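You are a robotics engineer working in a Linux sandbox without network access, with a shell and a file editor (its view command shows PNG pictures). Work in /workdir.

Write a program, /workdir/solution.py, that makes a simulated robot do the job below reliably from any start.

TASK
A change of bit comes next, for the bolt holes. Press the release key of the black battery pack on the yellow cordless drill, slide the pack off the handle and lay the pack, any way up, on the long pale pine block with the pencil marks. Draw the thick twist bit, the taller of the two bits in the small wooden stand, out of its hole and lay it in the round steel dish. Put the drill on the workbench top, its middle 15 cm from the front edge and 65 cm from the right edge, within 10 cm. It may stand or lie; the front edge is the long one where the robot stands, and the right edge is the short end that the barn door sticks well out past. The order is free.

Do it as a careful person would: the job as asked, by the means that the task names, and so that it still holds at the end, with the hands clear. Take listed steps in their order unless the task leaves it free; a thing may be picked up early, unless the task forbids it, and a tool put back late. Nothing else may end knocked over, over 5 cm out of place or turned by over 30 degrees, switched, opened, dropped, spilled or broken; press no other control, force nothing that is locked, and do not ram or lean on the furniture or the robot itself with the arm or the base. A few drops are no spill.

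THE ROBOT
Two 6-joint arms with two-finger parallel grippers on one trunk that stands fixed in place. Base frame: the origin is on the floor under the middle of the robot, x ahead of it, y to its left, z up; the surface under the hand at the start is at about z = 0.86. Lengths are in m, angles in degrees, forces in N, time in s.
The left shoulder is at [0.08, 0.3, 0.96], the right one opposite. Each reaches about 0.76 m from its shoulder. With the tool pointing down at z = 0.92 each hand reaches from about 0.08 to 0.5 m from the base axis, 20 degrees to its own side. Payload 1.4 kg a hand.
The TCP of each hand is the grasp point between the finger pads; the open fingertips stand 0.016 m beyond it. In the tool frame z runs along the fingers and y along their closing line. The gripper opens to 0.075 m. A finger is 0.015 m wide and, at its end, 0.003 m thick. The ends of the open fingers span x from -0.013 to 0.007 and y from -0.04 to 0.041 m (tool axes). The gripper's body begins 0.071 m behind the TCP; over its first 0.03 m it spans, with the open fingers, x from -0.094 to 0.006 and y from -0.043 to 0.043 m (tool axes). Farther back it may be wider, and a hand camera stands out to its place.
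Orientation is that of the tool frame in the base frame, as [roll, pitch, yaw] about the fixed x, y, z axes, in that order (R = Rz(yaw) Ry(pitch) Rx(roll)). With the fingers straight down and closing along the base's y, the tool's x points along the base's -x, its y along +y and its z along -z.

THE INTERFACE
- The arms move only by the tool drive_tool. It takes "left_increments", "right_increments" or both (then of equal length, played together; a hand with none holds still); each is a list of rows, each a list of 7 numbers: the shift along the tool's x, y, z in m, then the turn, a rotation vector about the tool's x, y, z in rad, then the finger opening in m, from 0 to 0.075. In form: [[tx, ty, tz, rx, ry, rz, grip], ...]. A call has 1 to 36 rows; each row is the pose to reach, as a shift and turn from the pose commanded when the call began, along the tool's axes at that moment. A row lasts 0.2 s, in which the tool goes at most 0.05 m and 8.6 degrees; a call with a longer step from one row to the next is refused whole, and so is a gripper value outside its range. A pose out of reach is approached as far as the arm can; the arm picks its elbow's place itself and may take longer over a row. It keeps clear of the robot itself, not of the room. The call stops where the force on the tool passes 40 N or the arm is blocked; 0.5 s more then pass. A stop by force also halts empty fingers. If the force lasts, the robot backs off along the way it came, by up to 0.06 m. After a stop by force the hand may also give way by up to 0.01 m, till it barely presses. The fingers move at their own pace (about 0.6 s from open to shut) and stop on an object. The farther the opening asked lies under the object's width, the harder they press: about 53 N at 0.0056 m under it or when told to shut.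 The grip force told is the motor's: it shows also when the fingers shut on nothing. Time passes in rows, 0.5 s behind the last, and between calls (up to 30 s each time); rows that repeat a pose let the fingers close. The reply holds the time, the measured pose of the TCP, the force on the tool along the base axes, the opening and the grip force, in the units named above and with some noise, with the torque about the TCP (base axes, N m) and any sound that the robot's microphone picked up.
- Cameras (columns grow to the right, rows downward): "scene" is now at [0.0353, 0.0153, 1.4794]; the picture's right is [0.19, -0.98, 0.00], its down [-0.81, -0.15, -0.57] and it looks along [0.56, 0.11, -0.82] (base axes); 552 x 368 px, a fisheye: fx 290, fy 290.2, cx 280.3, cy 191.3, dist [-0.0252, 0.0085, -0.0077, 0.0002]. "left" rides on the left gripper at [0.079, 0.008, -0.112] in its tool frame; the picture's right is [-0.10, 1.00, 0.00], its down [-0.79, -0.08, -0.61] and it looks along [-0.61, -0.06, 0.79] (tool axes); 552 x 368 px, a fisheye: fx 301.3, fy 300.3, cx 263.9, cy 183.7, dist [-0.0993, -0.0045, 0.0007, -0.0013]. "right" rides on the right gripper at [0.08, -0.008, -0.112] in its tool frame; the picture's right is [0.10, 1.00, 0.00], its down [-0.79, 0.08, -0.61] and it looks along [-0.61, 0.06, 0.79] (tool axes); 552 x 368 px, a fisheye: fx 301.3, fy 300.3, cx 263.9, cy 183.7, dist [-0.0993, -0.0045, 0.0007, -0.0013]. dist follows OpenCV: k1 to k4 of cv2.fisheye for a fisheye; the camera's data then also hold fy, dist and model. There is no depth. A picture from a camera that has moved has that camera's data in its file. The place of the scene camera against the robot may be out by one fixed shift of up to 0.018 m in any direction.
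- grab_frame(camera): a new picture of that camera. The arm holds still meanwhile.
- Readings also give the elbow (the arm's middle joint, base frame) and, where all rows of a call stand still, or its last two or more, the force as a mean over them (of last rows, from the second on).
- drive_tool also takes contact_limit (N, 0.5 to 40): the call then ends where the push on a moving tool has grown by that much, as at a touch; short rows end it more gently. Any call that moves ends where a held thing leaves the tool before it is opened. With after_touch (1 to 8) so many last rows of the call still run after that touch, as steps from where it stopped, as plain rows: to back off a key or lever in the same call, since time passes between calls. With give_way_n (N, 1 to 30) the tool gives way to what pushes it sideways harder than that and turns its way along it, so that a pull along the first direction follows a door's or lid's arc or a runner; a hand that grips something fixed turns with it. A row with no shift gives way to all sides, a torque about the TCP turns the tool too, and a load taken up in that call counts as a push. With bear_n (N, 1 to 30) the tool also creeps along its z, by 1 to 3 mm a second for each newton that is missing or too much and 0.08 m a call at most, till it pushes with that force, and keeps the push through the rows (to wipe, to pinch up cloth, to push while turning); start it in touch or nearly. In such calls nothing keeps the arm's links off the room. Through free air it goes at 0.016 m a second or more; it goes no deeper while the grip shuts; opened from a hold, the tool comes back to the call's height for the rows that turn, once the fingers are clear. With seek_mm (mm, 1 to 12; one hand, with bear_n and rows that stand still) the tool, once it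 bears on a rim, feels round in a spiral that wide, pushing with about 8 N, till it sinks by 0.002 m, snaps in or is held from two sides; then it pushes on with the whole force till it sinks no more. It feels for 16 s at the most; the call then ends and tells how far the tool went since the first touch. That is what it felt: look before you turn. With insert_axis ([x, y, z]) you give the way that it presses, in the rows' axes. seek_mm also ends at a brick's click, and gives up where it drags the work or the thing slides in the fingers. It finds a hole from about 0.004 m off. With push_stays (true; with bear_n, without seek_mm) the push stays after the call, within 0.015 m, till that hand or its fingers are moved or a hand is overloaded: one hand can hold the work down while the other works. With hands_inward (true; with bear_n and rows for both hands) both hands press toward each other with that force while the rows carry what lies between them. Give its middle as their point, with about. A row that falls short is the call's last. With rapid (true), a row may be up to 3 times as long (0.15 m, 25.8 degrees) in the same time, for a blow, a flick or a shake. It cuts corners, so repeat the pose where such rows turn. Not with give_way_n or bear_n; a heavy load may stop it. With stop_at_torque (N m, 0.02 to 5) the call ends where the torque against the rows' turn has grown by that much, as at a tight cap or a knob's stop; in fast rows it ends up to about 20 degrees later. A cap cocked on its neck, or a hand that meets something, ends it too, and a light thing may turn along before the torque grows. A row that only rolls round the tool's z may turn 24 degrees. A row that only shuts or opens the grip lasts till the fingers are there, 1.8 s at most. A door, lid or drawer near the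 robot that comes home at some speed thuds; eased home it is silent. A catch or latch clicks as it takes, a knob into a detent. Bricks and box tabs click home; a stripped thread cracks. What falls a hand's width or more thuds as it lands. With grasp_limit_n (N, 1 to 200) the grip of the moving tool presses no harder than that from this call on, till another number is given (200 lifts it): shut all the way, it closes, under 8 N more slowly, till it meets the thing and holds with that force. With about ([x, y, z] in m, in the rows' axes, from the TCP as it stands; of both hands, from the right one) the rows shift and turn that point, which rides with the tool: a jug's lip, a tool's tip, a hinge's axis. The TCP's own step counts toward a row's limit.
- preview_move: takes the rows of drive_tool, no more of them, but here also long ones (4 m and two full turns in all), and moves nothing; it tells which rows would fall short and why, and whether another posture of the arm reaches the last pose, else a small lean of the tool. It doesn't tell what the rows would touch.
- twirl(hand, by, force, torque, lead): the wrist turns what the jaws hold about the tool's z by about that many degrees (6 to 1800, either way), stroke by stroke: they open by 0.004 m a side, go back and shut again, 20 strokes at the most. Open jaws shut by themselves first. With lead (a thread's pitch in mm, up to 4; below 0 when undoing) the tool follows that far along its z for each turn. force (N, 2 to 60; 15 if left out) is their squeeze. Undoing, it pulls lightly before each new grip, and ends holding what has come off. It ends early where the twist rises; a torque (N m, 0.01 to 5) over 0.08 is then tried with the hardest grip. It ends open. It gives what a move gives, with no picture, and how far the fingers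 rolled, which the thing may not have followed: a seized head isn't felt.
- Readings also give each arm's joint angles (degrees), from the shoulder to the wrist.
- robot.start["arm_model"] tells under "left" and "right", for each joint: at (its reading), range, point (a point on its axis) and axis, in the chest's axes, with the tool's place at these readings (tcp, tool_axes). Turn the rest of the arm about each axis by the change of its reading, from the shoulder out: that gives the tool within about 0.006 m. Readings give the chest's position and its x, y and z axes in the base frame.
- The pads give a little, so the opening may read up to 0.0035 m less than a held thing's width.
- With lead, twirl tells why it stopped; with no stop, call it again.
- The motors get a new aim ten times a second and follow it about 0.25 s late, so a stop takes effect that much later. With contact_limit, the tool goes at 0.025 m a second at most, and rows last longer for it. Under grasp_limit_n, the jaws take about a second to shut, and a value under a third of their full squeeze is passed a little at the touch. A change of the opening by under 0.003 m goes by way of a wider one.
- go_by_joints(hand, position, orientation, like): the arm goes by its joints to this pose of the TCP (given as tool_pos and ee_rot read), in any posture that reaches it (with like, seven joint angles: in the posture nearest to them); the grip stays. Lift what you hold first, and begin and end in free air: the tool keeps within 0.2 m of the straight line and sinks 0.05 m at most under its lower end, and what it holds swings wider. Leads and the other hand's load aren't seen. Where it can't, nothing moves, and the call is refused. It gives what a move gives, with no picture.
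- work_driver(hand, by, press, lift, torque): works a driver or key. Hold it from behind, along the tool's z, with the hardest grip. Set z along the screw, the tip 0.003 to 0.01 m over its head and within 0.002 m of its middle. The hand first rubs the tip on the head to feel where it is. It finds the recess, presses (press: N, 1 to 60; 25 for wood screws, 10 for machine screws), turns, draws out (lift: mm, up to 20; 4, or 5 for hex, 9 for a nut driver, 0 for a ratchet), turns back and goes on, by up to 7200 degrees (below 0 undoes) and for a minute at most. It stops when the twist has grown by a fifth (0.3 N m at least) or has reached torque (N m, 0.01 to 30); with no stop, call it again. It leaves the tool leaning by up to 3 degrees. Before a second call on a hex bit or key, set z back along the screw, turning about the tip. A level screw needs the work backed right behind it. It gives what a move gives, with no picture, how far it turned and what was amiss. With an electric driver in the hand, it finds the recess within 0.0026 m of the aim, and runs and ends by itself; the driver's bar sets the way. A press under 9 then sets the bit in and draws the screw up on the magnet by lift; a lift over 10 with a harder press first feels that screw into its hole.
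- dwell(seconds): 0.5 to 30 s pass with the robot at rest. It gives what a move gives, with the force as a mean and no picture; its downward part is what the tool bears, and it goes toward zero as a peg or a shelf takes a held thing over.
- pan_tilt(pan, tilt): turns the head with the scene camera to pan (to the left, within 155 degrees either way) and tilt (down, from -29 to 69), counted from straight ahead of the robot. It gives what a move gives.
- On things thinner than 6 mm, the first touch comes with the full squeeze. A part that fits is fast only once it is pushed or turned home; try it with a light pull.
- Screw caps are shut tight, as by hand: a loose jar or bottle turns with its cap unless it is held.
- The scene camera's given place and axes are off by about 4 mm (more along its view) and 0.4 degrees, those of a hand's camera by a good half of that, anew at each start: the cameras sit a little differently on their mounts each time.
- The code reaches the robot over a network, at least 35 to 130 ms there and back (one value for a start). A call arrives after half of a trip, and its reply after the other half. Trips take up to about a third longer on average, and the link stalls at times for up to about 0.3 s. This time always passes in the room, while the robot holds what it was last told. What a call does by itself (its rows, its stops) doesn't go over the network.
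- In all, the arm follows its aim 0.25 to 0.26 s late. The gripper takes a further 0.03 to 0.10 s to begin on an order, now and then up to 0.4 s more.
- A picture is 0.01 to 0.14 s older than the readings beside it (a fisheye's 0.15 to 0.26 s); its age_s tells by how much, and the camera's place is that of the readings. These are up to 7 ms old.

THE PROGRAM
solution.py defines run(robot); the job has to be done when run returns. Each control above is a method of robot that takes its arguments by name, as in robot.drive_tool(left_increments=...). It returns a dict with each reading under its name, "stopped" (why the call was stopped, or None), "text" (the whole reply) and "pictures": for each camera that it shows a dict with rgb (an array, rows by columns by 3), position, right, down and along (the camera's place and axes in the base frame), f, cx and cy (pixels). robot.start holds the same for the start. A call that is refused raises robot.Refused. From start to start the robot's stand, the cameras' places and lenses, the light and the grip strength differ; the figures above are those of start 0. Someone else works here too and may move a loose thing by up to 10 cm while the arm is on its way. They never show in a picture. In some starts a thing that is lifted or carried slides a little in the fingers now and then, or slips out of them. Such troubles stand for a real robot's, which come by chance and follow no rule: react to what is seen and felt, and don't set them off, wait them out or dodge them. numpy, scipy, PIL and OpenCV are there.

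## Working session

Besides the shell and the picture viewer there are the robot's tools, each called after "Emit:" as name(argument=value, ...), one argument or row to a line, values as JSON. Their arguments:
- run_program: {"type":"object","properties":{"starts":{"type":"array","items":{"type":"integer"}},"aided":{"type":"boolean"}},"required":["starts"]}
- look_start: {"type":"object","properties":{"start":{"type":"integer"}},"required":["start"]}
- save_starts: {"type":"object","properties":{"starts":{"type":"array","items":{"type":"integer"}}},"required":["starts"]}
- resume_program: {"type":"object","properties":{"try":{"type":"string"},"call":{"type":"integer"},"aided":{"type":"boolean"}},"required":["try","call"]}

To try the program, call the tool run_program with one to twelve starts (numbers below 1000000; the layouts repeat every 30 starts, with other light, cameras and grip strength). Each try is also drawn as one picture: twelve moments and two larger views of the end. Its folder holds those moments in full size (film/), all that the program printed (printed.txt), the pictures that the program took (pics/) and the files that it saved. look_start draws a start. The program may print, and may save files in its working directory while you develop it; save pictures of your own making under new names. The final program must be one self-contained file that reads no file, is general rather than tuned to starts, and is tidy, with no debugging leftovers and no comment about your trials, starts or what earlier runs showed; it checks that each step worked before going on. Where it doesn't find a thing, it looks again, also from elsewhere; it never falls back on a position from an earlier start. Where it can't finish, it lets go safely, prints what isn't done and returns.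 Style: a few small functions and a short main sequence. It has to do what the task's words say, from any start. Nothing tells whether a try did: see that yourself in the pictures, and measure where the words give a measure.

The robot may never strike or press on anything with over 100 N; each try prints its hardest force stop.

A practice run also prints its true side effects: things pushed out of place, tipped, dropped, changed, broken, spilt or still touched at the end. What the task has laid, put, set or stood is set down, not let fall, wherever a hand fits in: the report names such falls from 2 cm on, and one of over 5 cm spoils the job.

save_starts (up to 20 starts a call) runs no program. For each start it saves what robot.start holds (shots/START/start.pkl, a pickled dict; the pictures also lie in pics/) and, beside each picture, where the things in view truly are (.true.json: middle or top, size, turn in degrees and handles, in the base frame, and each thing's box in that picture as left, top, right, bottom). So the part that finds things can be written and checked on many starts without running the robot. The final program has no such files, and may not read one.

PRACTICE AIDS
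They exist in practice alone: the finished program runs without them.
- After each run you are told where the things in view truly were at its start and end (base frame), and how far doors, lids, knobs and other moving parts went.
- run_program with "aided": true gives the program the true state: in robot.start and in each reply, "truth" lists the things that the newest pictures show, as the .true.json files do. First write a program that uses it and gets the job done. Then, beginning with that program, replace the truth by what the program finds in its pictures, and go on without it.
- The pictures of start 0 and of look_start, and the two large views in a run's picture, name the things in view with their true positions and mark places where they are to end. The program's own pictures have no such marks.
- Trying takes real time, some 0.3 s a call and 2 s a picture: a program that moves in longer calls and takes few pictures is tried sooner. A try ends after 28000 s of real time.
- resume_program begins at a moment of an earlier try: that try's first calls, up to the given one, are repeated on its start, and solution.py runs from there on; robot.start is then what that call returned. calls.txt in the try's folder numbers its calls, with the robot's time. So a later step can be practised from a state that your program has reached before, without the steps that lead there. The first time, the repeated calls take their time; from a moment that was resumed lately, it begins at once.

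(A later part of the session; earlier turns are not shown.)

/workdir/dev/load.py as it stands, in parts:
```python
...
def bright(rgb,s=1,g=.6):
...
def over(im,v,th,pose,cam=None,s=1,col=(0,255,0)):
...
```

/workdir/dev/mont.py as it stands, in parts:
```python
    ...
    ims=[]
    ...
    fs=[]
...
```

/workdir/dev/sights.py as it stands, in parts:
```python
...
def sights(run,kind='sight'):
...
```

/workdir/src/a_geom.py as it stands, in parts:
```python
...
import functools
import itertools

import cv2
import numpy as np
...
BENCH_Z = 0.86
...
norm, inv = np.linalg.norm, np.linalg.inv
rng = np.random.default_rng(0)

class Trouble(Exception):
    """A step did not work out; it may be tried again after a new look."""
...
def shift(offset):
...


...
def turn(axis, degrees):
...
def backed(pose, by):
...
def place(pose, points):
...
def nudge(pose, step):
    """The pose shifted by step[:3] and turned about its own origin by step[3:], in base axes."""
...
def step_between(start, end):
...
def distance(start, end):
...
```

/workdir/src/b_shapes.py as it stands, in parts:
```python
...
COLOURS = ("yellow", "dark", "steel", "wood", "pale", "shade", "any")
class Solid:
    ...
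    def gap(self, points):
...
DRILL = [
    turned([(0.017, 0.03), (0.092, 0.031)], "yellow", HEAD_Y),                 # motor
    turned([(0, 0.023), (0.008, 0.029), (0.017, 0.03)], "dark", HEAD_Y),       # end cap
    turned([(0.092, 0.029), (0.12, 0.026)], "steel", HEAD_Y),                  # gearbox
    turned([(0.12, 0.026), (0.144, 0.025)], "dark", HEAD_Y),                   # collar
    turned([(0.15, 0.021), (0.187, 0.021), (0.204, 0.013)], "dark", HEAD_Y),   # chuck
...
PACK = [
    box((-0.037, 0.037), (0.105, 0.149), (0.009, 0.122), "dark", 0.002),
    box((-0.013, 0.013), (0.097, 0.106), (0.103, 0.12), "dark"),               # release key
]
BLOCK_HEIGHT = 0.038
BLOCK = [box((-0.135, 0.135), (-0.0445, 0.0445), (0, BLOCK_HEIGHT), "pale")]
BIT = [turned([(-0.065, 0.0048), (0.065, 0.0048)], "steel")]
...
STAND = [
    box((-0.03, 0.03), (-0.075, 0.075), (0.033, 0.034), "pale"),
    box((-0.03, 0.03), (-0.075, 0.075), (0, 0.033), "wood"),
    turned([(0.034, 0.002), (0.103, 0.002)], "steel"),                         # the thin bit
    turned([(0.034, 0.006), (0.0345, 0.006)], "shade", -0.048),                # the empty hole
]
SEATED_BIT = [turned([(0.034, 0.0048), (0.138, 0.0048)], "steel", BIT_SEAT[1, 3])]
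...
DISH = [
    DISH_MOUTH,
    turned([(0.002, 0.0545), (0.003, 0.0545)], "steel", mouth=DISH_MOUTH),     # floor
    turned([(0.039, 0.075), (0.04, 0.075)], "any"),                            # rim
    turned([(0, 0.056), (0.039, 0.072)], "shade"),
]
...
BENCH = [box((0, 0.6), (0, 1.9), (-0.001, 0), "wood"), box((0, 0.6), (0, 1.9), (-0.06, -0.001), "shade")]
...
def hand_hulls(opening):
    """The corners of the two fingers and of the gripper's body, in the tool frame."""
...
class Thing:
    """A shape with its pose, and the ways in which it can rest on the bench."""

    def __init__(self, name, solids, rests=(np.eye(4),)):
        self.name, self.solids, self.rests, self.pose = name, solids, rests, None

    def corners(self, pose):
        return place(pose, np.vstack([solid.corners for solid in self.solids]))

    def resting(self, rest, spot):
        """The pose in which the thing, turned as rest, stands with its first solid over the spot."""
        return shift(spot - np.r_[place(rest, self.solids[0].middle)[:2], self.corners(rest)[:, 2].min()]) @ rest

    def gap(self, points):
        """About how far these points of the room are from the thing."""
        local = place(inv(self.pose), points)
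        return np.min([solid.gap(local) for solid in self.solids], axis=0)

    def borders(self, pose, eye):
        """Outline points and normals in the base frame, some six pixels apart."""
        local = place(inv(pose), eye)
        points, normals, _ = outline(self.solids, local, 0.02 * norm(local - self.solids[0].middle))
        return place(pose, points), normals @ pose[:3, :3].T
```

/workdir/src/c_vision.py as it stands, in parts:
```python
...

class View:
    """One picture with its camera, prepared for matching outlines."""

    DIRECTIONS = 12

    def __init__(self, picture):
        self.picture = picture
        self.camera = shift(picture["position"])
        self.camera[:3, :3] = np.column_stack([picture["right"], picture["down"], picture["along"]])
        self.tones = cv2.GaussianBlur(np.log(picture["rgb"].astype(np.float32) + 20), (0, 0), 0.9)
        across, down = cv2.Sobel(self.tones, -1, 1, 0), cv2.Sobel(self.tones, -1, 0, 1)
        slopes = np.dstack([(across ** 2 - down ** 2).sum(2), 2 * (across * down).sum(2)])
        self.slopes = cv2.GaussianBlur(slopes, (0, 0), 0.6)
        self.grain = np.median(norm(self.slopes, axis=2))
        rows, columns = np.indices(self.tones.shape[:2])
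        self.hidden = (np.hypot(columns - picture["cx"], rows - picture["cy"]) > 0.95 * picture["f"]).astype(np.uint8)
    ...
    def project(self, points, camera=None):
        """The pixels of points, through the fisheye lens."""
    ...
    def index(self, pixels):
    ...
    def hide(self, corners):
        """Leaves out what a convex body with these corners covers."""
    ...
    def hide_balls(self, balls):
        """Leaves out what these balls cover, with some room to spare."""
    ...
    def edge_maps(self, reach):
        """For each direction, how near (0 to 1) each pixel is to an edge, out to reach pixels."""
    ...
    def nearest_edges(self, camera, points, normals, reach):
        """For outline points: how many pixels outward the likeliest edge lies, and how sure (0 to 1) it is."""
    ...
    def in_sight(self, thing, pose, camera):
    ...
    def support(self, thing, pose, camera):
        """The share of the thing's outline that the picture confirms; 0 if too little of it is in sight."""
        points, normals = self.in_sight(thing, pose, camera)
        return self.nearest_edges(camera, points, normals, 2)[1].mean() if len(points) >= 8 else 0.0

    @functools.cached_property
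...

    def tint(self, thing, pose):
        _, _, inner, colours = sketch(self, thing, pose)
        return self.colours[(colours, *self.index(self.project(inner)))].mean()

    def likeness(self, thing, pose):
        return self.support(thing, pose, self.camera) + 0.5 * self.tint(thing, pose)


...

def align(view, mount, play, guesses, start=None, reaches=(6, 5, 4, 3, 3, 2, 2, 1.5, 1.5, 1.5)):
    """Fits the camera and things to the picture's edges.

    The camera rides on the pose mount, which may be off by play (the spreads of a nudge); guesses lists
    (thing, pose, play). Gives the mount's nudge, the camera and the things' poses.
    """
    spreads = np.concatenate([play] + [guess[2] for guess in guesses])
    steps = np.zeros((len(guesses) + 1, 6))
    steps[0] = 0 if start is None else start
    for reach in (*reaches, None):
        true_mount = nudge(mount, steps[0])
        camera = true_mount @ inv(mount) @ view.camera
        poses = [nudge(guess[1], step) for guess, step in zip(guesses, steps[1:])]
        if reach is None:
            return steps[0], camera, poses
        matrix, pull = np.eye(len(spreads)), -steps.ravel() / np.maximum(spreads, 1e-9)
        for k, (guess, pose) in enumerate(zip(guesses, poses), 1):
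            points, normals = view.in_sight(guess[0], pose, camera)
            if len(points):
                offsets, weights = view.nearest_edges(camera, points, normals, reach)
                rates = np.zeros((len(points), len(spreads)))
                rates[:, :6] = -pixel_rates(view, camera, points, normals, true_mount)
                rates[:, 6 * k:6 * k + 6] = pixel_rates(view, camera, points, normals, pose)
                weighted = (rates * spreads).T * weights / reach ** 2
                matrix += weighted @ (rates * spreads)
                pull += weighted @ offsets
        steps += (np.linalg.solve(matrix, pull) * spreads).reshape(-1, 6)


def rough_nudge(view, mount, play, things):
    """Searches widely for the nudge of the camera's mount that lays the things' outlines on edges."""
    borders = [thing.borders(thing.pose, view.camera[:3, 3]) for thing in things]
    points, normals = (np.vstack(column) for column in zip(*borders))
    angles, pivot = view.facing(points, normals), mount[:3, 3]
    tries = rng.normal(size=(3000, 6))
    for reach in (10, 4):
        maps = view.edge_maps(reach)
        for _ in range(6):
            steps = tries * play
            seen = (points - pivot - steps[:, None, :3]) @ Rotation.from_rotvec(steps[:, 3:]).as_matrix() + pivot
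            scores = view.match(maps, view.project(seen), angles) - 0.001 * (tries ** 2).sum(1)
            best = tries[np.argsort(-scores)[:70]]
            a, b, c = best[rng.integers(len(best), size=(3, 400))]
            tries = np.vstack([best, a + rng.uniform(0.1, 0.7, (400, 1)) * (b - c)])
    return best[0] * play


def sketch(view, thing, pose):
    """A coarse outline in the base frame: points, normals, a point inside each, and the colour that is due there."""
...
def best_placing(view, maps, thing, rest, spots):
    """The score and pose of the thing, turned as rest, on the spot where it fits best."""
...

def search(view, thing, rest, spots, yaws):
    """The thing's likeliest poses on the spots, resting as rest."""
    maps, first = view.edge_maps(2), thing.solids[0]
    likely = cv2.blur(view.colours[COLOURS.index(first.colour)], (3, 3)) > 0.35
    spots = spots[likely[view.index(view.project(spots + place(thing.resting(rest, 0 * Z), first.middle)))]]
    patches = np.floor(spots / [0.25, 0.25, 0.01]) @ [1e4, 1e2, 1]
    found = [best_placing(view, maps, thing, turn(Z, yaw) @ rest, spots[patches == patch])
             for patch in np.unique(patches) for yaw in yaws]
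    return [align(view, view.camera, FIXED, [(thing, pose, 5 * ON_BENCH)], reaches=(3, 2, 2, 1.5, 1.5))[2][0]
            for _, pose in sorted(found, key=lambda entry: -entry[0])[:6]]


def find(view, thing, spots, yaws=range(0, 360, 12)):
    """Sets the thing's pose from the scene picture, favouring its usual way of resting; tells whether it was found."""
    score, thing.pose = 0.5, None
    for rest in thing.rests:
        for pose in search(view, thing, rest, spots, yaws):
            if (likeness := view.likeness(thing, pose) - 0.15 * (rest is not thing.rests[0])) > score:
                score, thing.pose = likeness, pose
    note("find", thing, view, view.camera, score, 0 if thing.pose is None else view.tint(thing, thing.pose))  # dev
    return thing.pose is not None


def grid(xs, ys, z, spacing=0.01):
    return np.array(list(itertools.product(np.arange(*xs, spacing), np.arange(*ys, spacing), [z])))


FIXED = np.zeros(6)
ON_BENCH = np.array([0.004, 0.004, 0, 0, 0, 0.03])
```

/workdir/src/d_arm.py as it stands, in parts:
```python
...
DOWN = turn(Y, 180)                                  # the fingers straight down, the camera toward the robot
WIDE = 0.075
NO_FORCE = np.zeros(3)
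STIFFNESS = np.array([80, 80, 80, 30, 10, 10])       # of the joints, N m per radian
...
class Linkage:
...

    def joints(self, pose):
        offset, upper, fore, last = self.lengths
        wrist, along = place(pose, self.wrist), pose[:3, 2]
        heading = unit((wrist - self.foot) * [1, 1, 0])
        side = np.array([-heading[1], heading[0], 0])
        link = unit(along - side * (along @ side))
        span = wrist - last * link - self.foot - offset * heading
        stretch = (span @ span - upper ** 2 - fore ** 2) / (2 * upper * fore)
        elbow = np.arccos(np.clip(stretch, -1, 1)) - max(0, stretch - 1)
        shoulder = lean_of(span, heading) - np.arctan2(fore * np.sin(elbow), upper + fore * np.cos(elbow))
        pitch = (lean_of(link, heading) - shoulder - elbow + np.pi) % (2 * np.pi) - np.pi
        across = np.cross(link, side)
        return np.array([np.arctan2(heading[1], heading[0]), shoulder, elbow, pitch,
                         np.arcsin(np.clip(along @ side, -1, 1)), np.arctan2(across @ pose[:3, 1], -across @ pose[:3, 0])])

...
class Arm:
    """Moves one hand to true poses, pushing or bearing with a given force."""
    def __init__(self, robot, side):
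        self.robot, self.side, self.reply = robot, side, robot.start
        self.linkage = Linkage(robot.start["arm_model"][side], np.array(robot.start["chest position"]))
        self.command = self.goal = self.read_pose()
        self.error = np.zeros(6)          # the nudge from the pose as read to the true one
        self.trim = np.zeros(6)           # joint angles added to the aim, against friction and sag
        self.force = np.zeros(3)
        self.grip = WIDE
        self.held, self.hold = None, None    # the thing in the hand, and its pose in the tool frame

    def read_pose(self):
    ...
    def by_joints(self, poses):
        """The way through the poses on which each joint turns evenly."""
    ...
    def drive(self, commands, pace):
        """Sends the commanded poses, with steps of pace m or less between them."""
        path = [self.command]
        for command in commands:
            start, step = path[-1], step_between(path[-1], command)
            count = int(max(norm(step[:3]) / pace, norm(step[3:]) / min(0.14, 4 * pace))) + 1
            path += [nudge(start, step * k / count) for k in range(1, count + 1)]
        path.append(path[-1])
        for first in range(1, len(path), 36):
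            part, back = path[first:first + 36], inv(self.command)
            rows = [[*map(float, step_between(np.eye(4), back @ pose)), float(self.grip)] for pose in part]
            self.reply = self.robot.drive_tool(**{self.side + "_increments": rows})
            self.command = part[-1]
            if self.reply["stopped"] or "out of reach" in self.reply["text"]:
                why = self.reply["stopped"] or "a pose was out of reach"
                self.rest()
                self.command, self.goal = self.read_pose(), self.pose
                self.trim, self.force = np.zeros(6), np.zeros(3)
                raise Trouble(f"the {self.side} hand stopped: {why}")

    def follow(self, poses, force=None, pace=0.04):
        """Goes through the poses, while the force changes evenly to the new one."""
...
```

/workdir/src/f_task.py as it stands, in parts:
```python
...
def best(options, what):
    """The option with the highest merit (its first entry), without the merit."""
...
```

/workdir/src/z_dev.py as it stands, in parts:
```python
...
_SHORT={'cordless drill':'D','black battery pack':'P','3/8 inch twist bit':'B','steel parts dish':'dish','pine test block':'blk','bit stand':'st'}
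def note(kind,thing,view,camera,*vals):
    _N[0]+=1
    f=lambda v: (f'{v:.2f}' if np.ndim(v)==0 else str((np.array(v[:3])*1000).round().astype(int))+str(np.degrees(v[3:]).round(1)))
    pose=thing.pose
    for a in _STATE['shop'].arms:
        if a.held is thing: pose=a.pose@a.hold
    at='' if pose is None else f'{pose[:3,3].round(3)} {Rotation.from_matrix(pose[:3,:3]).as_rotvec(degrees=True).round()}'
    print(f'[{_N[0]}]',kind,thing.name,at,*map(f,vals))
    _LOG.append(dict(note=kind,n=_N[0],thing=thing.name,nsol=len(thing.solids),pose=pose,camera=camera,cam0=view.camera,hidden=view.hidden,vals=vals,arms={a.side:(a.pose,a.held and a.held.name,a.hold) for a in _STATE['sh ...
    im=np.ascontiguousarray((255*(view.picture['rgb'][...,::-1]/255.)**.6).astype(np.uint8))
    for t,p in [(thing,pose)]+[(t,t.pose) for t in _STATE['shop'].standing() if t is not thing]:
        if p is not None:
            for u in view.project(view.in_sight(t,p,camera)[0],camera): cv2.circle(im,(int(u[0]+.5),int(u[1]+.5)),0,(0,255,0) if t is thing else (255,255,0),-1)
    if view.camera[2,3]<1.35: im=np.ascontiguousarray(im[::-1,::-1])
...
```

View /workdir/pics/m.png

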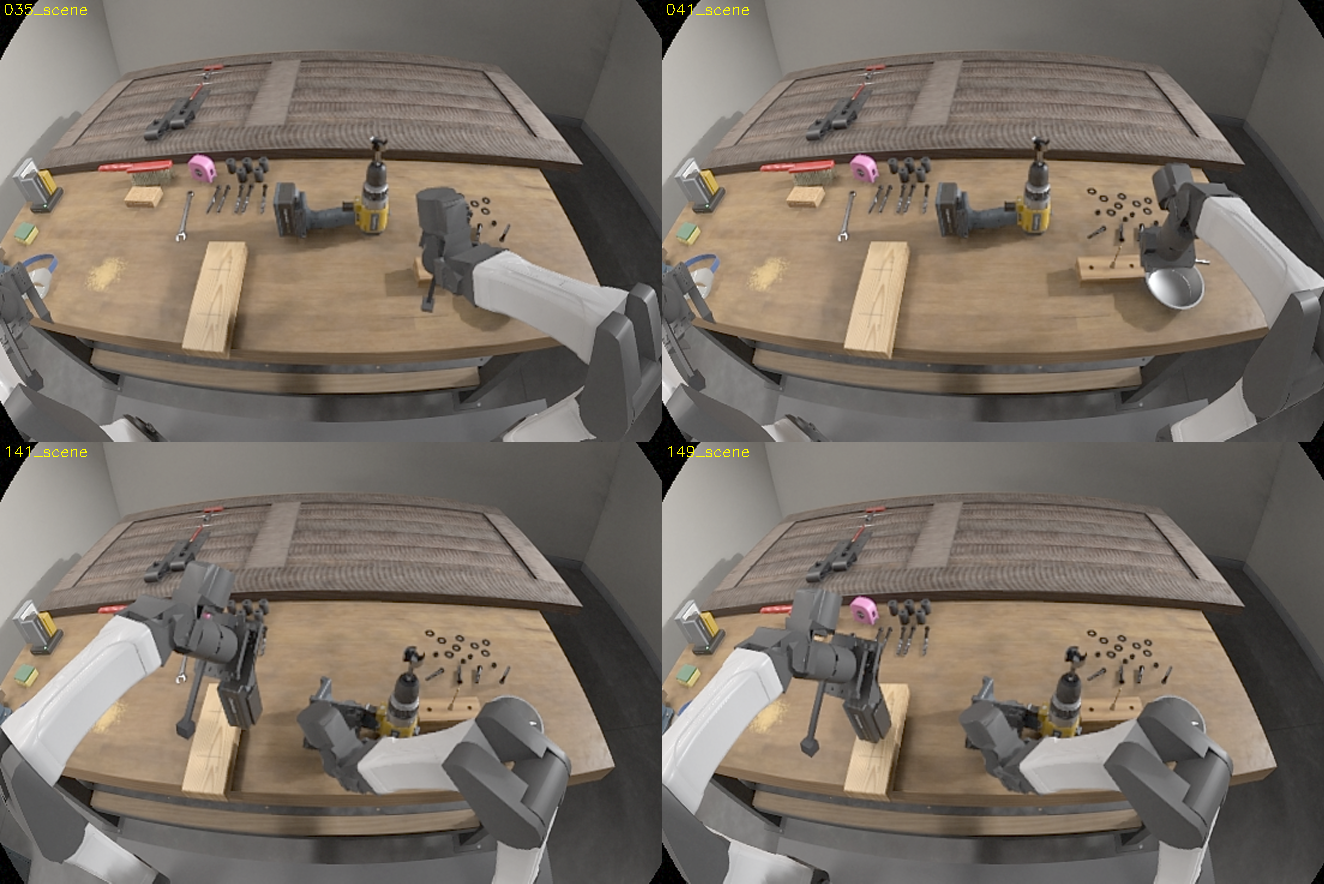

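```bash
cd /workdir && cp -r src dev/src_014 && python3 - <<'EOF'
import re
p='src/c_vision.py'; s=open(p).read()
s=s.replace('''class View:
    """One picture with its camera, prepared for matching outlines."""

    DIRECTIONS = 12

    def __init__(self, picture):
        self.picture = picture
''','''FIXED = np.zeros(6)                                  # a play is the spread of the nudges that a pose may need
ON_BENCH = np.array([0.004, 0.004, 0, 0, 0, 0.03])
HAND_PLAY = np.array([0.01, 0.01, 0.01, 0.045, 0.045, 0.045])
NO_EVIDENCE = 0.27                                   # the support that speaks neither for nor against an outline


class View:
    """One picture with its camera, prepared for matching outlines."""

    DIRECTIONS = 12

    def __init__(self, picture, play=FIXED):
        self.picture, self.play = picture, play
''')
s=s.replace('''        """The share of the thing's outline that the picture confirms; 0 if too little of it is in sight."""
        points, normals = self.in_sight(thing, pose, camera)
        return self.nearest_edges(camera, points, normals, 2)[1].mean() if len(points) >= 8 else 0.0
''','''        """The share of the thing's outline that the picture confirms."""
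        points, normals = thing.borders(pose, camera[:3, 3])
        hidden = self.hidden[self.index(self.project(points, camera))]
        return np.where(hidden, NO_EVIDENCE, self.nearest_edges(camera, points, normals, 2)[1]).mean()
''')
s=s.replace('''    def tint(self, thing, pose):
        _, _, inner, colours = sketch(self, thing, pose)
        return self.colours[(colours, *self.index(self.project(inner)))].mean()

    def likeness(self, thing, pose):
        return self.support(thing, pose, self.camera) + 0.5 * self.tint(thing, pose)
''','''    def likeness(self, thing, pose, camera):
        """How well the thing's outline and its colours suit the picture."""
        _, _, inner, colours = sketch(self, thing, pose)
        tint = self.colours[(colours, *self.index(self.project(inner, camera)))].mean()
        return self.support(thing, pose, camera) + 0.5 * tint
''')
a=s.index('def search(view'); b=s.index('def grid(')
s=s[:a]+'''def search(view, thing, rest, spots, yaws):
    """The likeness and pose of the thing where it fits best on the spots, resting as rest."""
    away, first = norm(spots.mean(0) - view.camera[:3, 3]), thing.solids[0]
    reach = int(np.clip(1.5 / away, 2, 8))
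    maps = view.edge_maps(reach)
    likely = cv2.blur(view.colours[COLOURS.index(first.colour)], (3, 3)) > 0.28
    spots = spots[likely[view.index(view.project(spots + place(thing.resting(rest, 0 * Z), first.middle)))]]
    patches = np.floor(spots / [0.3 * away, 0.3 * away, 0.01]) @ [1e4, 1e2, 1]
    rough = [best_placing(view, maps, thing, turn(Z, yaw) @ rest, spots[patches == patch])
             for patch in np.unique(patches) for yaw in yaws]
    found = [(0.0, None)]
    for _, pose in sorted(rough, key=score_of, reverse=True)[:6]:
        _, camera, (pose,) = align(view, view.camera, [(thing, pose, 5 * ON_BENCH)], np.geomspace(reach + 1, 1.3, reach + 3))
        found.append((view.likeness(thing, pose, camera), pose))
    return max(found, key=score_of)


def find(view, thing, spots):
    """Sets the thing's pose from the scene picture, favouring its usual way of resting; tells whether it was found."""
    found = [(0.5, None)]
    for rest in thing.rests if len(spots) else ():
        likeness, pose = search(view, thing, rest, spots, thing.yaws)
        if pose is not None and view.support(thing, pose, view.camera) > NO_EVIDENCE:
            found.append((likeness - 0.15 * (rest is not thing.rests[0]), pose))
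    thing.pose = max(found, key=score_of)[1]
    note("find", thing, view, view.camera, max(found, key=score_of)[0])  # dev
    return thing.pose is not None


def track(view, thing, likeness):
    """Follows the thing if it fits clearly better nearby than at its known place, where it has the given likeness."""
    rest = shift(-thing.pose[:3, 3]) @ thing.pose
    spots = grid((-0.12, 0.125), (-0.12, 0.125), 0)
    spots = spots[norm(spots, axis=1) < 0.125] + thing.pose[:3, 3] - thing.resting(rest, 0 * Z)[:3, 3]
    better, pose = search(view, thing, rest, spots, range(-30, 31, 10) if len(thing.yaws) > 1 else [0])
    note("track", thing, view, view.camera, likeness, better, 0 if pose is None else distance(pose, thing.pose))  # dev
    if better > max(likeness + 0.1, 0.5):
        thing.pose = pose
    return thing.pose is pose


'''+s[b:]
s=s[:s.index('FIXED = np.zeros(6)\nON_BENCH')]
s=s.replace('''def align(view, mount, play, guesses, start=None, reaches=(6, 5, 4, 3, 3, 2, 2, 1.5, 1.5, 1.5)):
    """Fits the camera and things to the picture's edges.

    The camera rides on the pose mount, which may be off by play (the spreads of a nudge); guesses lists
    (thing, pose, play). Gives the mount's nudge, the camera and the things' poses.
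    """
    spreads = np.concatenate([play] + [guess[2] for guess in guesses])
    steps = np.zeros((len(guesses) + 1, 6))
    steps[0] = 0 if start is None else start
''','''def align(view, mount, guesses, reaches, start=0):
    """Fits the camera and things to the picture's edges, looking less and less far (reaches, in pixels) for them.

    The camera rides on the pose mount, which may be off by the view's play; guesses lists (thing, pose, play).
    Gives the mount's nudge, the camera and the things' poses.
    """
    spreads = np.concatenate([view.play] + [guess[2] for guess in guesses])
    steps = np.zeros((len(guesses) + 1, 6))
    steps[0] = start
''')
s=s.replace('def rough_nudge(view, mount, play, things):','def rough_nudge(view, mount, things):').replace('steps = tries * play','steps = tries * view.play').replace('return best[0] * play','return best[0] * view.play')
open(p,'w').write(s)

p='src/a_geom.py'; s=open(p).read()
s=s.replace('import itertools\n','import itertools\nimport operator\n').replace('rng = np.random.default_rng(0)','score_of = operator.itemgetter(0)\nrng = np.random.default_rng(0)')
open(p,'w').write(s)

p='src/b_shapes.py'; s=open(p).read()
s=s.replace('''    """A shape with its pose, and the ways in which it can rest on the bench."""

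    def __init__(self, name, solids, rests=(np.eye(4),)):
        self.name, self.solids, self.rests, self.pose = name, solids, rests, None
''','''    """A shape with its pose, the turns about the upright that look different, and the ways in which it can rest."""

    seated = False

    def __init__(self, name, solids, yaws=(0,), rests=(np.eye(4),)):
        self.name, self.solids, self.yaws, self.rests, self.pose = name, solids, yaws, rests, None
''')
s=s.rstrip('\n')+'''


class Part(Thing):
    """A thing that is seated in a host at first, and is to end on one of the spots of its home."""

    def __init__(self, name, solids, yaws, rests, host, showing, home, spots):
        super().__init__(name, solids, yaws, rests)
        self.host, self.home, self.spots = host, home, spots
        self.bare_host, self.showing = host.solids, Thing(name, showing)
        self.handled = False
        self.set_seated(True)

    def set_seated(self, seated):
        self.seated = seated
        self.host.solids = self.bare_host + self.showing.solids * seated


'''
open(p,'w').write(s)

p='src/d_arm.py'; s=open(p).read()
s=s.replace('''        self.grip = WIDE
''','''        self.grip = self.gape = WIDE      # the opening asked for now, and the one for coming and going
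''')
s=s.replace('''            if self.reply["stopped"] or "out of reach" in self.reply["text"]:
                why = self.reply["stopped"] or "a pose was out of reach"
                self.rest()
                self.command, self.goal = self.read_pose(), self.pose
                self.trim, self.force = np.zeros(6), np.zeros(3)
                raise Trouble(f"the {self.side} hand stopped: {why}")
''','''            self.check_move()

    def check_move(self):
        why = self.reply["stopped"]
        if "out of reach" in self.reply["text"]:
            why = why or "a pose was out of reach"
        if self.held is not None and self.opening < EMPTY:
            why = f"it lost the {self.held.name}"
        if why:
            self.rest()
            self.command, self.goal = self.read_pose(), self.pose
            self.trim, self.force = np.zeros(6), NO_FORCE
            raise Trouble(f"the {self.side} hand stopped: {why}")
''')
s=s.replace('WIDE = 0.075\n','WIDE, EMPTY = 0.075, 0.002                           # openings of the fingers\n')
open(p,'w').write(s)
EOF
cat > src/e_shop.py <<'EOF'
# ---------------------------------------------------------------- the workplace

CLUTTER_HEIGHT = 0.02


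class Shop:
    """Both arms and what is known about the things on the bench."""

    def __init__(self, robot):
        self.robot = robot
        self.left, self.right = self.arms = Arm(robot, "left"), Arm(robot, "right")
        on_sides = [turn(Y, 90), turn(Y, -90)]
        self.bench = Thing("bench", BENCH, range(-20, 21, 2))
        self.block = Thing("pine block", BLOCK, range(0, 180, 10))
        self.drill = Thing("drill", DRILL, range(0, 360, 12), [turn(X, -1), turn(X, -90), *on_sides])
        self.dish = Thing("dish", DISH)
        self.stand = Thing("bit stand", STAND, range(0, 360, 12))
        self.pack = Part("pack", PACK, range(0, 180, 12), [turn(X, 0), turn(X, -90), turn(Y, 90)],
                         self.drill, PACK, self.block, grid((-0.13, 0.135), (-0.04, 0.045), BLOCK_HEIGHT))
        self.bit = Part("thick bit", BIT, range(0, 180, 5), [turn(X, 90)],
                        self.stand, SEATED_BIT, self.dish, grid((-0.015, 0.016), (-0.015, 0.016), 0.026, 0.005))
        self.things = (self.block, self.drill, self.dish, self.stand, self.pack, self.bit)

    def standing(self):
        """The things whose place is known and that no hand holds."""
        return [thing for thing in self.things if thing.pose is not None and all(arm.held is not thing for arm in self.arms)]

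    def crowd(self, arm):
        """Balls that fill the other arm."""
        other = self.right if arm is self.left else self.left
        return other.balls(other.pose, other.opening)

    def gaps(self, balls, crowd=None):
        """How far each ball is from the bench, the things, and the balls of the crowd."""
        centres = balls[..., :3]
        gaps = [thing.gap(centres) for thing in self.standing()] + [centres[..., 2] - BENCH_Z]
        if crowd is not None:
            gaps.append((norm(centres[..., None, :] - crowd[:, :3], axis=-1) - crowd[:, 3]).min(-1) - 0.01)
        return np.min(gaps, axis=0) - balls[..., 3]

    def merit(self, arm, poses, opening, force=NO_FORCE, crowd=None):
        """How good a run of poses is for the arm, in mm of room; -inf if it is out of reach."""
        margin = np.inf
        for pose in poses:
            margin = min(margin, arm.margin(pose, force))
            if margin < 3:
                return -np.inf
        balls = np.array([arm.balls(pose, opening) for pose in poses])
        wanted = np.where(balls[0, :, 3] < 0.01, 0.005, 0.025)
        return 0.5 * min(margin, 25) - 1000 * norm(np.maximum(wanted - self.gaps(balls, crowd).min(0), 0), 3)

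    def travel(self, arm, pose, pace=0.04):
        """Takes the hand to the pose by the joints, over or round whatever is in the way."""
        crowd = self.crowd(arm)
        load = np.zeros((0, 3)) if arm.held is None else arm.held.corners(arm.hold)

        def gates(end):
            poses = [shift(up * Z) @ backed(end, back) for up in (0, 0.07, 0.16) for back in (0, 0.08)]
            return [end] + [gate for gate in poses[1:] if arm.margin(gate, arm.force) > 3]

        def cost(route):
            balls = np.array([np.vstack([arm.balls(p, arm.opening), np.c_[place(p, load), 0 * load[:, 0]]]) for p in route])
            gaps = np.minimum(self.gaps(balls, crowd), balls[..., 2] - balls[..., 3] - BENCH_Z - CLUTTER_HEIGHT)
            wanted = [np.minimum(0.06, gaps[k] + 0.2 * norm((balls - balls[k])[..., :3], axis=2)) for k in (0, -1)]
            return len(route) + 1000 * np.maximum(np.minimum(*wanted) - gaps, 0).max()

        routes = [arm.by_joints([arm.goal, first, last, pose]) for first in gates(arm.goal) for last in gates(pose)]
        cheapest = (np.inf, None)
        for route in sorted(routes, key=len):
            if len(route) < cheapest[0]:
                cheapest = min(cheapest, (cost(route), route), key=score_of)
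        arm.follow(cheapest[1], pace=pace)

    def park(self, arm):
        """Takes the hand out of the scene camera's way."""
        side = np.sign(arm.linkage.foot[1])
        pose = shift([0.2, 0.5 * side, BENCH_Z + 0.2]) @ turn(Z, 50 * side) @ turn(Y, -30) @ DOWN
        if distance(arm.goal, pose) > 0.05:
            arm.trim = np.zeros(6)
            self.travel(arm, pose)
            arm.set_error(0.5 * arm.error)

    def scene_view(self):
        view = View(self.robot.grab_frame(camera="scene")["pictures"]["scene"])
        for arm in self.arms:
            view.hide_balls(arm.balls(arm.pose, arm.opening))
            if arm.held is not None:
                view.hide(arm.held.corners(arm.pose @ arm.hold))
        return view

    def hand_view(self, arm, play=HAND_PLAY):
        arm.rest()
        view = View(self.robot.grab_frame(camera=arm.side)["pictures"][arm.side], play)
        view.camera = arm.pose @ inv(arm.read_pose()) @ view.camera
        for corners in hand_hulls(arm.opening):
            view.hide(place(arm.pose, corners))
        view.hide_balls(self.crowd(arm))
        return view

    def free_spots(self, room=0.005):
        spots = place(self.bench.pose, grid((0.02, 0.48), (0.02, 1.2), 0))
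        for thing in self.standing():
            spots = spots[thing.gap(spots + 0.02 * Z) > room]
        return spots

    def survey(self):
        """Finds everything anew with the scene camera, turning the head for another look if something is missing."""
        for arm in self.arms:
            self.park(arm)
        for pan, tilt in ((0, 48), (14, 56), (-14, 42)):
            self.robot.pan_tilt(pan=pan, tilt=tilt)
            self.robot.dwell(seconds=0.5)
            view = self.scene_view()
            for thing in self.things:
                thing.pose = None
            if find(view, self.bench, grid((0.45, 0.85), (0, 0.7), BENCH_Z - 0.06, 0.015)):
                found = [self.find_part(view, thing) if isinstance(thing, Part) else find(view, thing, self.free_spots())
                         for thing in self.things]
                if all(found):
                    return

    def find_part(self, view, part):
        """Looks for a part that a hand has had: at its home, in its seat, and then all over the bench."""
        if not part.handled:
            return True
        host, home = part.host, part.home
        part.set_seated(False)
        if host.pose is not None:  # dev
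            note("seat", host, view, view.camera, view.likeness(part.showing, host.pose, view.camera), view.support(part.showing, host.pose, view.camera))  # dev
        if home.pose is not None and find(view, part, place(home.pose, part.spots)):
            return True
        part.set_seated(host.pose is not None and bool(view.likeness(part.showing, host.pose, view.camera) > 0.5))
        return part.seated or find(view, part, self.free_spots())

    def moved(self, thing):
        """Whether the scene camera sees the thing at a new place, which is then taken over."""
        view = self.scene_view()
        return track(view, thing, view.likeness(thing, thing.pose, view.camera))

    def sight(self, arm, thing, play=HAND_PLAY):
        """Learns from the hand's camera where the hand is against the thing; False if the thing is at a new place."""
        view = self.hand_view(arm, play)
        if arm.held is not None:
            view.hide(arm.held.corners(arm.pose @ arm.hold))
        things = [thing] + [other for other in self.standing() if other is not thing]
        step, camera, poses = align(view, arm.pose, [(each, each.pose, ON_BENCH) for each in things],
                                    np.geomspace(6, 1.3, 10), rough_nudge(view, arm.pose, things))
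        note("sight", thing, view, camera, view.support(thing, poses[0], camera), step, pose=poses[0])  # dev
        if track(view, thing, view.likeness(thing, poses[0], camera)):
            return False
        if view.support(thing, poses[0], camera) < NO_EVIDENCE:
            raise Trouble(f"the {thing.name} is not where it was")
        thing.pose = poses[0]
        arm.set_error(step_between(arm.read_pose(), nudge(arm.pose, step)))
        return True


EOF
python3 - <<'EOF'
p='/workdir/src/d_arm.py'; s=open(p).read()
s=s.replace('''    def joints(self, pose):
        return self.linkage.joints(nudge(pose, -self.error))
''','''    def set_error(self, error):
        self.goal, self.error = nudge(nudge(self.goal, -self.error), error), error

    def joints(self, pose):
        return self.linkage.joints(nudge(pose, -self.error))
''')
open(p,'w').write(s)
p='/workdir/src/z_dev.py'; s=open(p).read()
s=s.replace("def note(kind,thing,view,camera,*vals):","def note(kind,thing,view,camera,*vals,pose=None):").replace("    pose=thing.pose\n","    pose=thing.pose if pose is None else pose\n")
open(p,'w').write(s)
EOF
cat dev/t19.py; grep -n "stopped\|blocked" runs/0*/trace.txt | cut -c1-330 | head
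```

```text
from sights import *
import copy
R=np.random.default_rng(1)
S=[s for run in ('014_start0','014_start8','010_start0','013_start0') for s in sights(run) if s['vals'][0]>.33 and not (run=='013_start0' and s['n']==6)]
S=S[int(sys.argv[1])::2]
def fit(v,M,things,rough,play=HAND_PLAY):
    st,cam,po=align(v,M,play,[(t,t.pose,ON_BENCH) for t in things],rough_nudge(v,M,play,rough))
    return v.support(things[0],po[0],cam),inv(po[0])@nudge(M,st)
for s in S:
    if s['run']=='013_start0': s['T']=[t for t in s['T'] if t.name!='drill']
    v=s['view']; true=nudge(s['mount'],s['vals'][1]); rel=inv(s['T'][0].pose)@true; eye=inv(s['mount'])@v.camera; o=[[],[]]
    for k in range(5):
        M=nudge(true,R.normal(size=6)*HAND_PLAY); v.camera=M@eye
        for j,rough in enumerate((s['T'],s['T'][:1])):
            sup,r=fit(v,M,s['T'],rough); o[j].append(f'{sup*100:.0f}/{distance(r,rel)*1000:.0f}')
    p0=s['T'][0].pose; mv=[]
    for d in (.03,.05,.07,.1):
        a=R.uniform(0,6.3); s['T'][0].pose=nudge(p0,np.array([d*np.cos(a),d*np.sin(a),0,0,0,R.normal()*.15])); v.camera=true@eye
        sup,r=fit(v,true,s['T'],s['T'][:1]); mv.append(f'{sup*100:.0f}/{distance(r,rel)*1000:.0f}')
    print(s['run'][:3],s['n'],s['thing'][:5],' '.join(o[0]),'|',' '.join(o[1]),'| moved',' '.join(mv),flush=True)
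runs/008_start0/trace.txt:52:#39 t71 l [0.709 0.148 0.901] e[-12 5 -3][-1 2 2] f[0 0 25] F[-6 2 -2] o46.1 D[713 133 918 176 1] P[723 257 924 176 1] !stopped in row 4 (left hand): the arm was blocked; the commanded pose is now the measured one ['stops so far: 1', 'stopped in row 4 (left hand): the arm was blocked; the commanded p
runs/008_start0/trace.txt:71:    raise Trouble(f"the {self.side} hand stopped: {why}")
runs/008_start0/trace.txt:72:<run_path>.Trouble: the left hand stopped: stopped in row 4 (left hand): the arm was blocked; the commanded pose is now the measured one
runs/010_start0/trace.txt:57:    raise Trouble(f"the {self.side} hand stopped: {why}")
runs/010_start0/trace.txt:58:<run_path>.Trouble: the right hand stopped: a pose was out of reach
```

```bash
cd /workdir && python3 - <<'EOF'
p='src/b_shapes.py'; s=open(p).read()
s=s.replace("    seated = False\n\n","")
open(p,'w').write(s)
EOF
cat > dev/t21.py <<'EOF'
from sights import *
import load
R=np.random.default_rng(1); N=[]
load.note=lambda k,t,v,c,*vals,**kw:N.append(vals)
S=[s for run in sys.argv[2:] for s in sights(run) if s['vals'][0]>.33]
S=S[int(sys.argv[1])::2]
def fit(v,M,things):
    v.play=HAND_PLAY; v.__dict__.pop('colours',None)
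    st,cam,po=align(v,M,[(t,t.pose,ON_BENCH) for t in things],np.geomspace(6,1.3,10),rough_nudge(v,M,things))
    sup=v.support(things[0],po[0],cam); t0=time.time(); mv=track(v,things[0],v.likeness(things[0],po[0],cam)); TT.append(time.time()-t0)
    return sup,mv,(inv(things[0].pose)@M if mv else inv(po[0])@nudge(M,st))
for s in S:
    TT=[]
    v=s['view']; true=nudge(s['mount'],s['vals'][1]); p0=s['T'][0].pose; rel=inv(p0)@true; eye=inv(s['mount'])@v.camera; o=[]
    for d in (0,0,.02,.03,.05,.07,.1):
        M=nudge(true,R.normal(size=6)*HAND_PLAY*.8); v.camera=M@eye
        a=R.uniform(0,6.3); s['T'][0].pose=nudge(p0,np.array([d*np.cos(a),d*np.sin(a),0,0,0,R.normal()*.15*(d>0)*(s['thing']!='dish')]))
        sup,mv,r=fit(v,M,s['T']); o.append(f"{'M' if mv else 'T' if sup<NO_EVIDENCE else 'ok'}{distance(r,rel)*1000:.0f}({N[-1][0]*100:.0f}/{N[-1][1]*100:.0f})")
    print(s['run'][:3],s['n'],s['thing'][:5],f'{np.mean(TT):.1f}s',' '.join(o),flush=True)
EOF
cd dev; export OMP_NUM_THREADS=1; (python3 t21.py 0 014_start0 014_start8 010_start0 > /tmp/a.txt 2>&1 &  python3 t21.py 1 014_start0 014_start8 010_start0 > /tmp/b.txt 2>&1; wait); cat /tmp/a.txt /tmp/b.txt
```

```text
014 5 bit s 0.4s M142(50/65) ok2(50/50) M66(43/62) M177(49/68) M168(43/54) M154(36/57) M206(45/65)
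014 5 bit s 0.4s M64(78/90) ok0(80/78) ok5(76/79) M27(54/67) M16(46/76) M72(43/83) T115(62/69)
014 7 dish 0.4s ok4(89/88) ok4(88/88) ok4(89/89) ok7(88/89) M2(53/88) M4(36/88) M9(37/89)
014 13 drill 1.4s ok0(64/65) ok0(64/61) ok12(65/52) ok0(64/47) ok28(52/51) ok48(46/55) M3(48/63)
014 19 drill 0.8s ok1(80/75) ok1(80/78) ok13(81/67) ok3(79/78) M18(34/79) M13(31/82) M14(41/82)
014 21 drill 1.4s ok0(65/65) ok0(64/53) ok0(65/51) ok6(61/58) ok0(65/60) M8(45/62) M19(41/63)
014 23 pine  0.2s ok6(48/48) ok6(48/48) ok20(43/48) ok23(46/42) T37(39/42) T71(36/48) T103(38/48)
/workdir/src/c_vision.py:80: RuntimeWarning: Mean of empty slice.
  return maps[(direction, *self.index(pixels))].mean(-1)
numpy/_core/_methods.py:136: RuntimeWarning: invalid value encountered in divide
  ret = um.true_divide(
/workdir/src/c_vision.py:197: RuntimeWarning: Mean of empty slice.
  scores += 0.5 * view.colours[(colours, *view.index(view.project(inner + moves)))].mean(1)
/workdir/src/c_vision.py:121: RuntimeWarning: Mean of empty slice.
  tint = self.colours[(colours, *self.index(self.project(inner, camera)))].mean()
numpy/_core/_methods.py:144: RuntimeWarning: invalid value encountered in scalar divide
  ret = ret.dtype.type(ret / rcount)
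Traceback (most recent call last):
  File "/workdir/dev/t21.py", line 18, in <module>
    sup,mv,r=fit(v,M,s['T']); o.append(f"{'M' if mv else 'T' if sup<NO_EVIDENCE else 'ok'}{distance(r,rel)*1000:.0f}({N[-1][0]*100:.0f}/{N[-1][1]*100:.0f})")
             ~~~^^^^^^^^^^^^
  File "/workdir/dev/t21.py", line 10, in fit
    sup=v.support(things[0],po[0],cam); t0=time.time(); mv=track(v,things[0],v.likeness(things[0],po[0],cam)); TT.append(time.time()-t0)
                                                           ~~~~~^^^^^^^^^^^^^^^^^^^^^^^^^^^^^^^^^^^^^^^^^^^^^
  File "/workdir/src/c_vision.py", line 235, in track
    better, pose = search(view, thing, rest, spots, range(-30, 31, 10) if len(thing.yaws) > 1 else [0])
                   ~~~~~~^^^^^^^^^^^^^^^^^^^^^^^^^^^^^^^^^^^^^^^^^^^^^^^^^^^^^^^^^^^^^^^^^^^^^^^^^^^^^^
  File "/workdir/src/c_vision.py", line 214, in search
    found.append((view.likeness(thing, pose, camera), pose))
                  ~~~~~~~~~~~~~^^^^^^^^^^^^^^^^^^^^^
  File "/workdir/src/c_vision.py", line 122, in likeness
    return self.support(thing, pose, camera) + 0.5 * tint
           ~~~~~~~~~~~~^^^^^^^^^^^^^^^^^^^^^
  File "/workdir/src/c_vision.py", line 102, in support
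    return np.where(hidden, NO_EVIDENCE, self.nearest_edges(camera, points, normals, 2)[1]).mean()
                                         ~~~~~~~~~~~~~~~~~~^^^^^^^^^^^^^^^^^^^^^^^^^^^^
  File "/workdir/src/c_vision.py", line 87, in nearest_edges
    slopes = cv2.remap(self.slopes, lines, None, cv2.INTER_CUBIC)
cv2.error: OpenCV(4.12.0) /io/opencv/modules/imgproc/src/imgwarp.cpp:1703: error: (-215:Assertion failed) !_map1.empty() in function 'remap'

014 6 bit s 0.5s ok1(76/77) ok1(77/76) ok7(75/69) M139(60/78) M150(56/84) M3(57/77) T115(60/63)
014 6 bit s 0.6s ok0(84/79) ok0(84/82) M23(67/82) M49(58/70) ok13(72/81) M26(65/78) M24(52/71)
014 8 dish 0.5s ok2(83/83) ok3(82/65) ok3(82/82) ok2(83/82) M5(49/83) M4(39/82) M8(34/83)
/workdir/src/c_vision.py:80: RuntimeWarning: Mean of empty slice.
  return maps[(direction, *self.index(pixels))].mean(-1)
numpy/_core/_methods.py:136: RuntimeWarning: invalid value encountered in divide
  ret = um.true_divide(
/workdir/src/c_vision.py:197: RuntimeWarning: Mean of empty slice.
  scores += 0.5 * view.colours[(colours, *view.index(view.project(inner + moves)))].mean(1)
/workdir/src/c_vision.py:121: RuntimeWarning: Mean of empty slice.
  tint = self.colours[(colours, *self.index(self.project(inner, camera)))].mean()
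numpy/_core/_methods.py:144: RuntimeWarning: invalid value encountered in scalar divide
  ret = ret.dtype.type(ret / rcount)
Traceback (most recent call last):
  File "/workdir/dev/t21.py", line 18, in <module>
    sup,mv,r=fit(v,M,s['T']); o.append(f"{'M' if mv else 'T' if sup<NO_EVIDENCE else 'ok'}{distance(r,rel)*1000:.0f}({N[-1][0]*100:.0f}/{N[-1][1]*100:.0f})")
             ~~~^^^^^^^^^^^^
  File "/workdir/dev/t21.py", line 10, in fit
    sup=v.support(things[0],po[0],cam); t0=time.time(); mv=track(v,things[0],v.likeness(things[0],po[0],cam)); TT.append(time.time()-t0)
                                                           ~~~~~^^^^^^^^^^^^^^^^^^^^^^^^^^^^^^^^^^^^^^^^^^^^^
  File "/workdir/src/c_vision.py", line 235, in track
    better, pose = search(view, thing, rest, spots, range(-30, 31, 10) if len(thing.yaws) > 1 else [0])
                   ~~~~~~^^^^^^^^^^^^^^^^^^^^^^^^^^^^^^^^^^^^^^^^^^^^^^^^^^^^^^^^^^^^^^^^^^^^^^^^^^^^^^
  File "/workdir/src/c_vision.py", line 214, in search
    found.append((view.likeness(thing, pose, camera), pose))
                  ~~~~~~~~~~~~~^^^^^^^^^^^^^^^^^^^^^
  File "/workdir/src/c_vision.py", line 122, in likeness
    return self.support(thing, pose, camera) + 0.5 * tint
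           ~~~~~~~~~~~~^^^^^^^^^^^^^^^^^^^^^
  File "/workdir/src/c_vision.py", line 102, in support
    return np.where(hidden, NO_EVIDENCE, self.nearest_edges(camera, points, normals, 2)[1]).mean()
                                         ~~~~~~~~~~~~~~~~~~^^^^^^^^^^^^^^^^^^^^^^^^^^^^
  File "/workdir/src/c_vision.py", line 87, in nearest_edges
    slopes = cv2.remap(self.slopes, lines, None, cv2.INTER_CUBIC)
cv2.error: OpenCV(4.12.0) /io/opencv/modules/imgproc/src/imgwarp.cpp:1703: error: (-215:Assertion failed) !_map1.empty() in function 'remap'
```

```bash
cd /workdir && python3 - <<'EOF'
p='src/c_vision.py'; s=open(p).read()
s=s.replace('''def track(view, thing, likeness):
    """Follows the thing if it fits clearly better nearby than at its known place, where it has the given likeness."""
    rest =''','''def track(view, thing):
    """Follows the thing if it fits clearly better at another place nearby; tells whether it did."""
    likeness = view.likeness(thing, thing.pose, view.camera)
    rest =''')
s=s.replace('''    if better > max(likeness + 0.1, 0.5):''','''    if better > max(likeness + 0.12, 0.55):''')
open(p,'w').write(s)
p='src/e_shop.py'; s=open(p).read()
a=s.index('    def moved(self')
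s=s[:a]+'''    def sight(self, arm, thing, play=HAND_PLAY):
        """Learns from the hand's camera where the hand is against the thing; False if the thing is not there."""
        view = self.hand_view(arm, play)
        things = [thing] + [other for other in self.standing() if other is not thing]
        step, camera, poses = align(view, arm.pose, [(each, each.pose, ON_BENCH) for each in things],
                                    np.geomspace(6, 1.3, 10), rough_nudge(view, arm.pose, things))
        note("sight", thing, view, camera, view.support(thing, poses[0], camera), step, pose=poses[0])  # dev
        if view.support(thing, poses[0], camera) < NO_EVIDENCE + 0.01:
            return False
        thing.pose = poses[0]
        arm.set_error(step_between(arm.read_pose(), nudge(arm.pose, step)))
        return True


'''
s=s.replace('''        view.hide_balls(self.crowd(arm))
        return view
''','''        if arm.held is not None:
            view.hide(arm.held.corners(arm.pose @ arm.hold))
        view.hide_balls(self.crowd(arm))
        return view
''')
open(p,'w').write(s)
EOF
cat > dev/t22.py <<'EOF'
from sights import *
import load
ims=[]
for run in sys.argv[1:]:
  for s in sights(run):
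    pose,held,hold=s['arms'][s['side']]
    if held not in('bit','thick bit'): continue
    v=View(s['view'].picture); v.camera=inv(pose)@s['cam0']
    v.hide(hand_hulls(0.008)[2])
    bit=Thing('bit',BIT); im=bright(v.picture['rgb'],2); over(im,v,bit,hold,s=2,col=(0,0,255))
    _,_,(h,)=align(v,v.camera,[(bit,hold,np.array([.006,.002,.004,.02,.08,.02]))],np.geomspace(10,1.5,10))
    over(im,v,bit,h,s=2); ims.append(np.ascontiguousarray(im[::-1,::-1][:,350:800]))
    print(run,s['n'],hold[:3,3].round(4),hold[:3,2].round(3),h[:3,3].round(4),h[:3,2].round(3),v.support(bit,h,v.camera))
cv2.imwrite('/workdir/pics/m.png',np.hstack(ims))
EOF
cd dev && python3 t22.py 014_start0 014_start8
```

```text
014_start0 7 [ 0.0102 -0.      0.0061] [-0.938  0.006 -0.345] [ 0.0111 -0.0017  0.01  ] [-0.92  -0.011 -0.392] 0.6049253834926607
014_start0 8 [ 0.0102 -0.      0.0061] [-0.938  0.006 -0.345] [ 0.0091 -0.0016  0.0096] [-0.934 -0.004 -0.357] 0.5716953505143981
014_start8 7 [0.0102 0.     0.0034] [-0.94   0.    -0.342] [ 0.0102 -0.0002  0.0043] [-0.925 -0.004 -0.381] 0.6050223470736251
014_start8 8 [0.0102 0.     0.0034] [-0.94   0.    -0.342] [ 0.011  -0.0002  0.0034] [-0.915 -0.009 -0.404] 0.6038116770424029
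```

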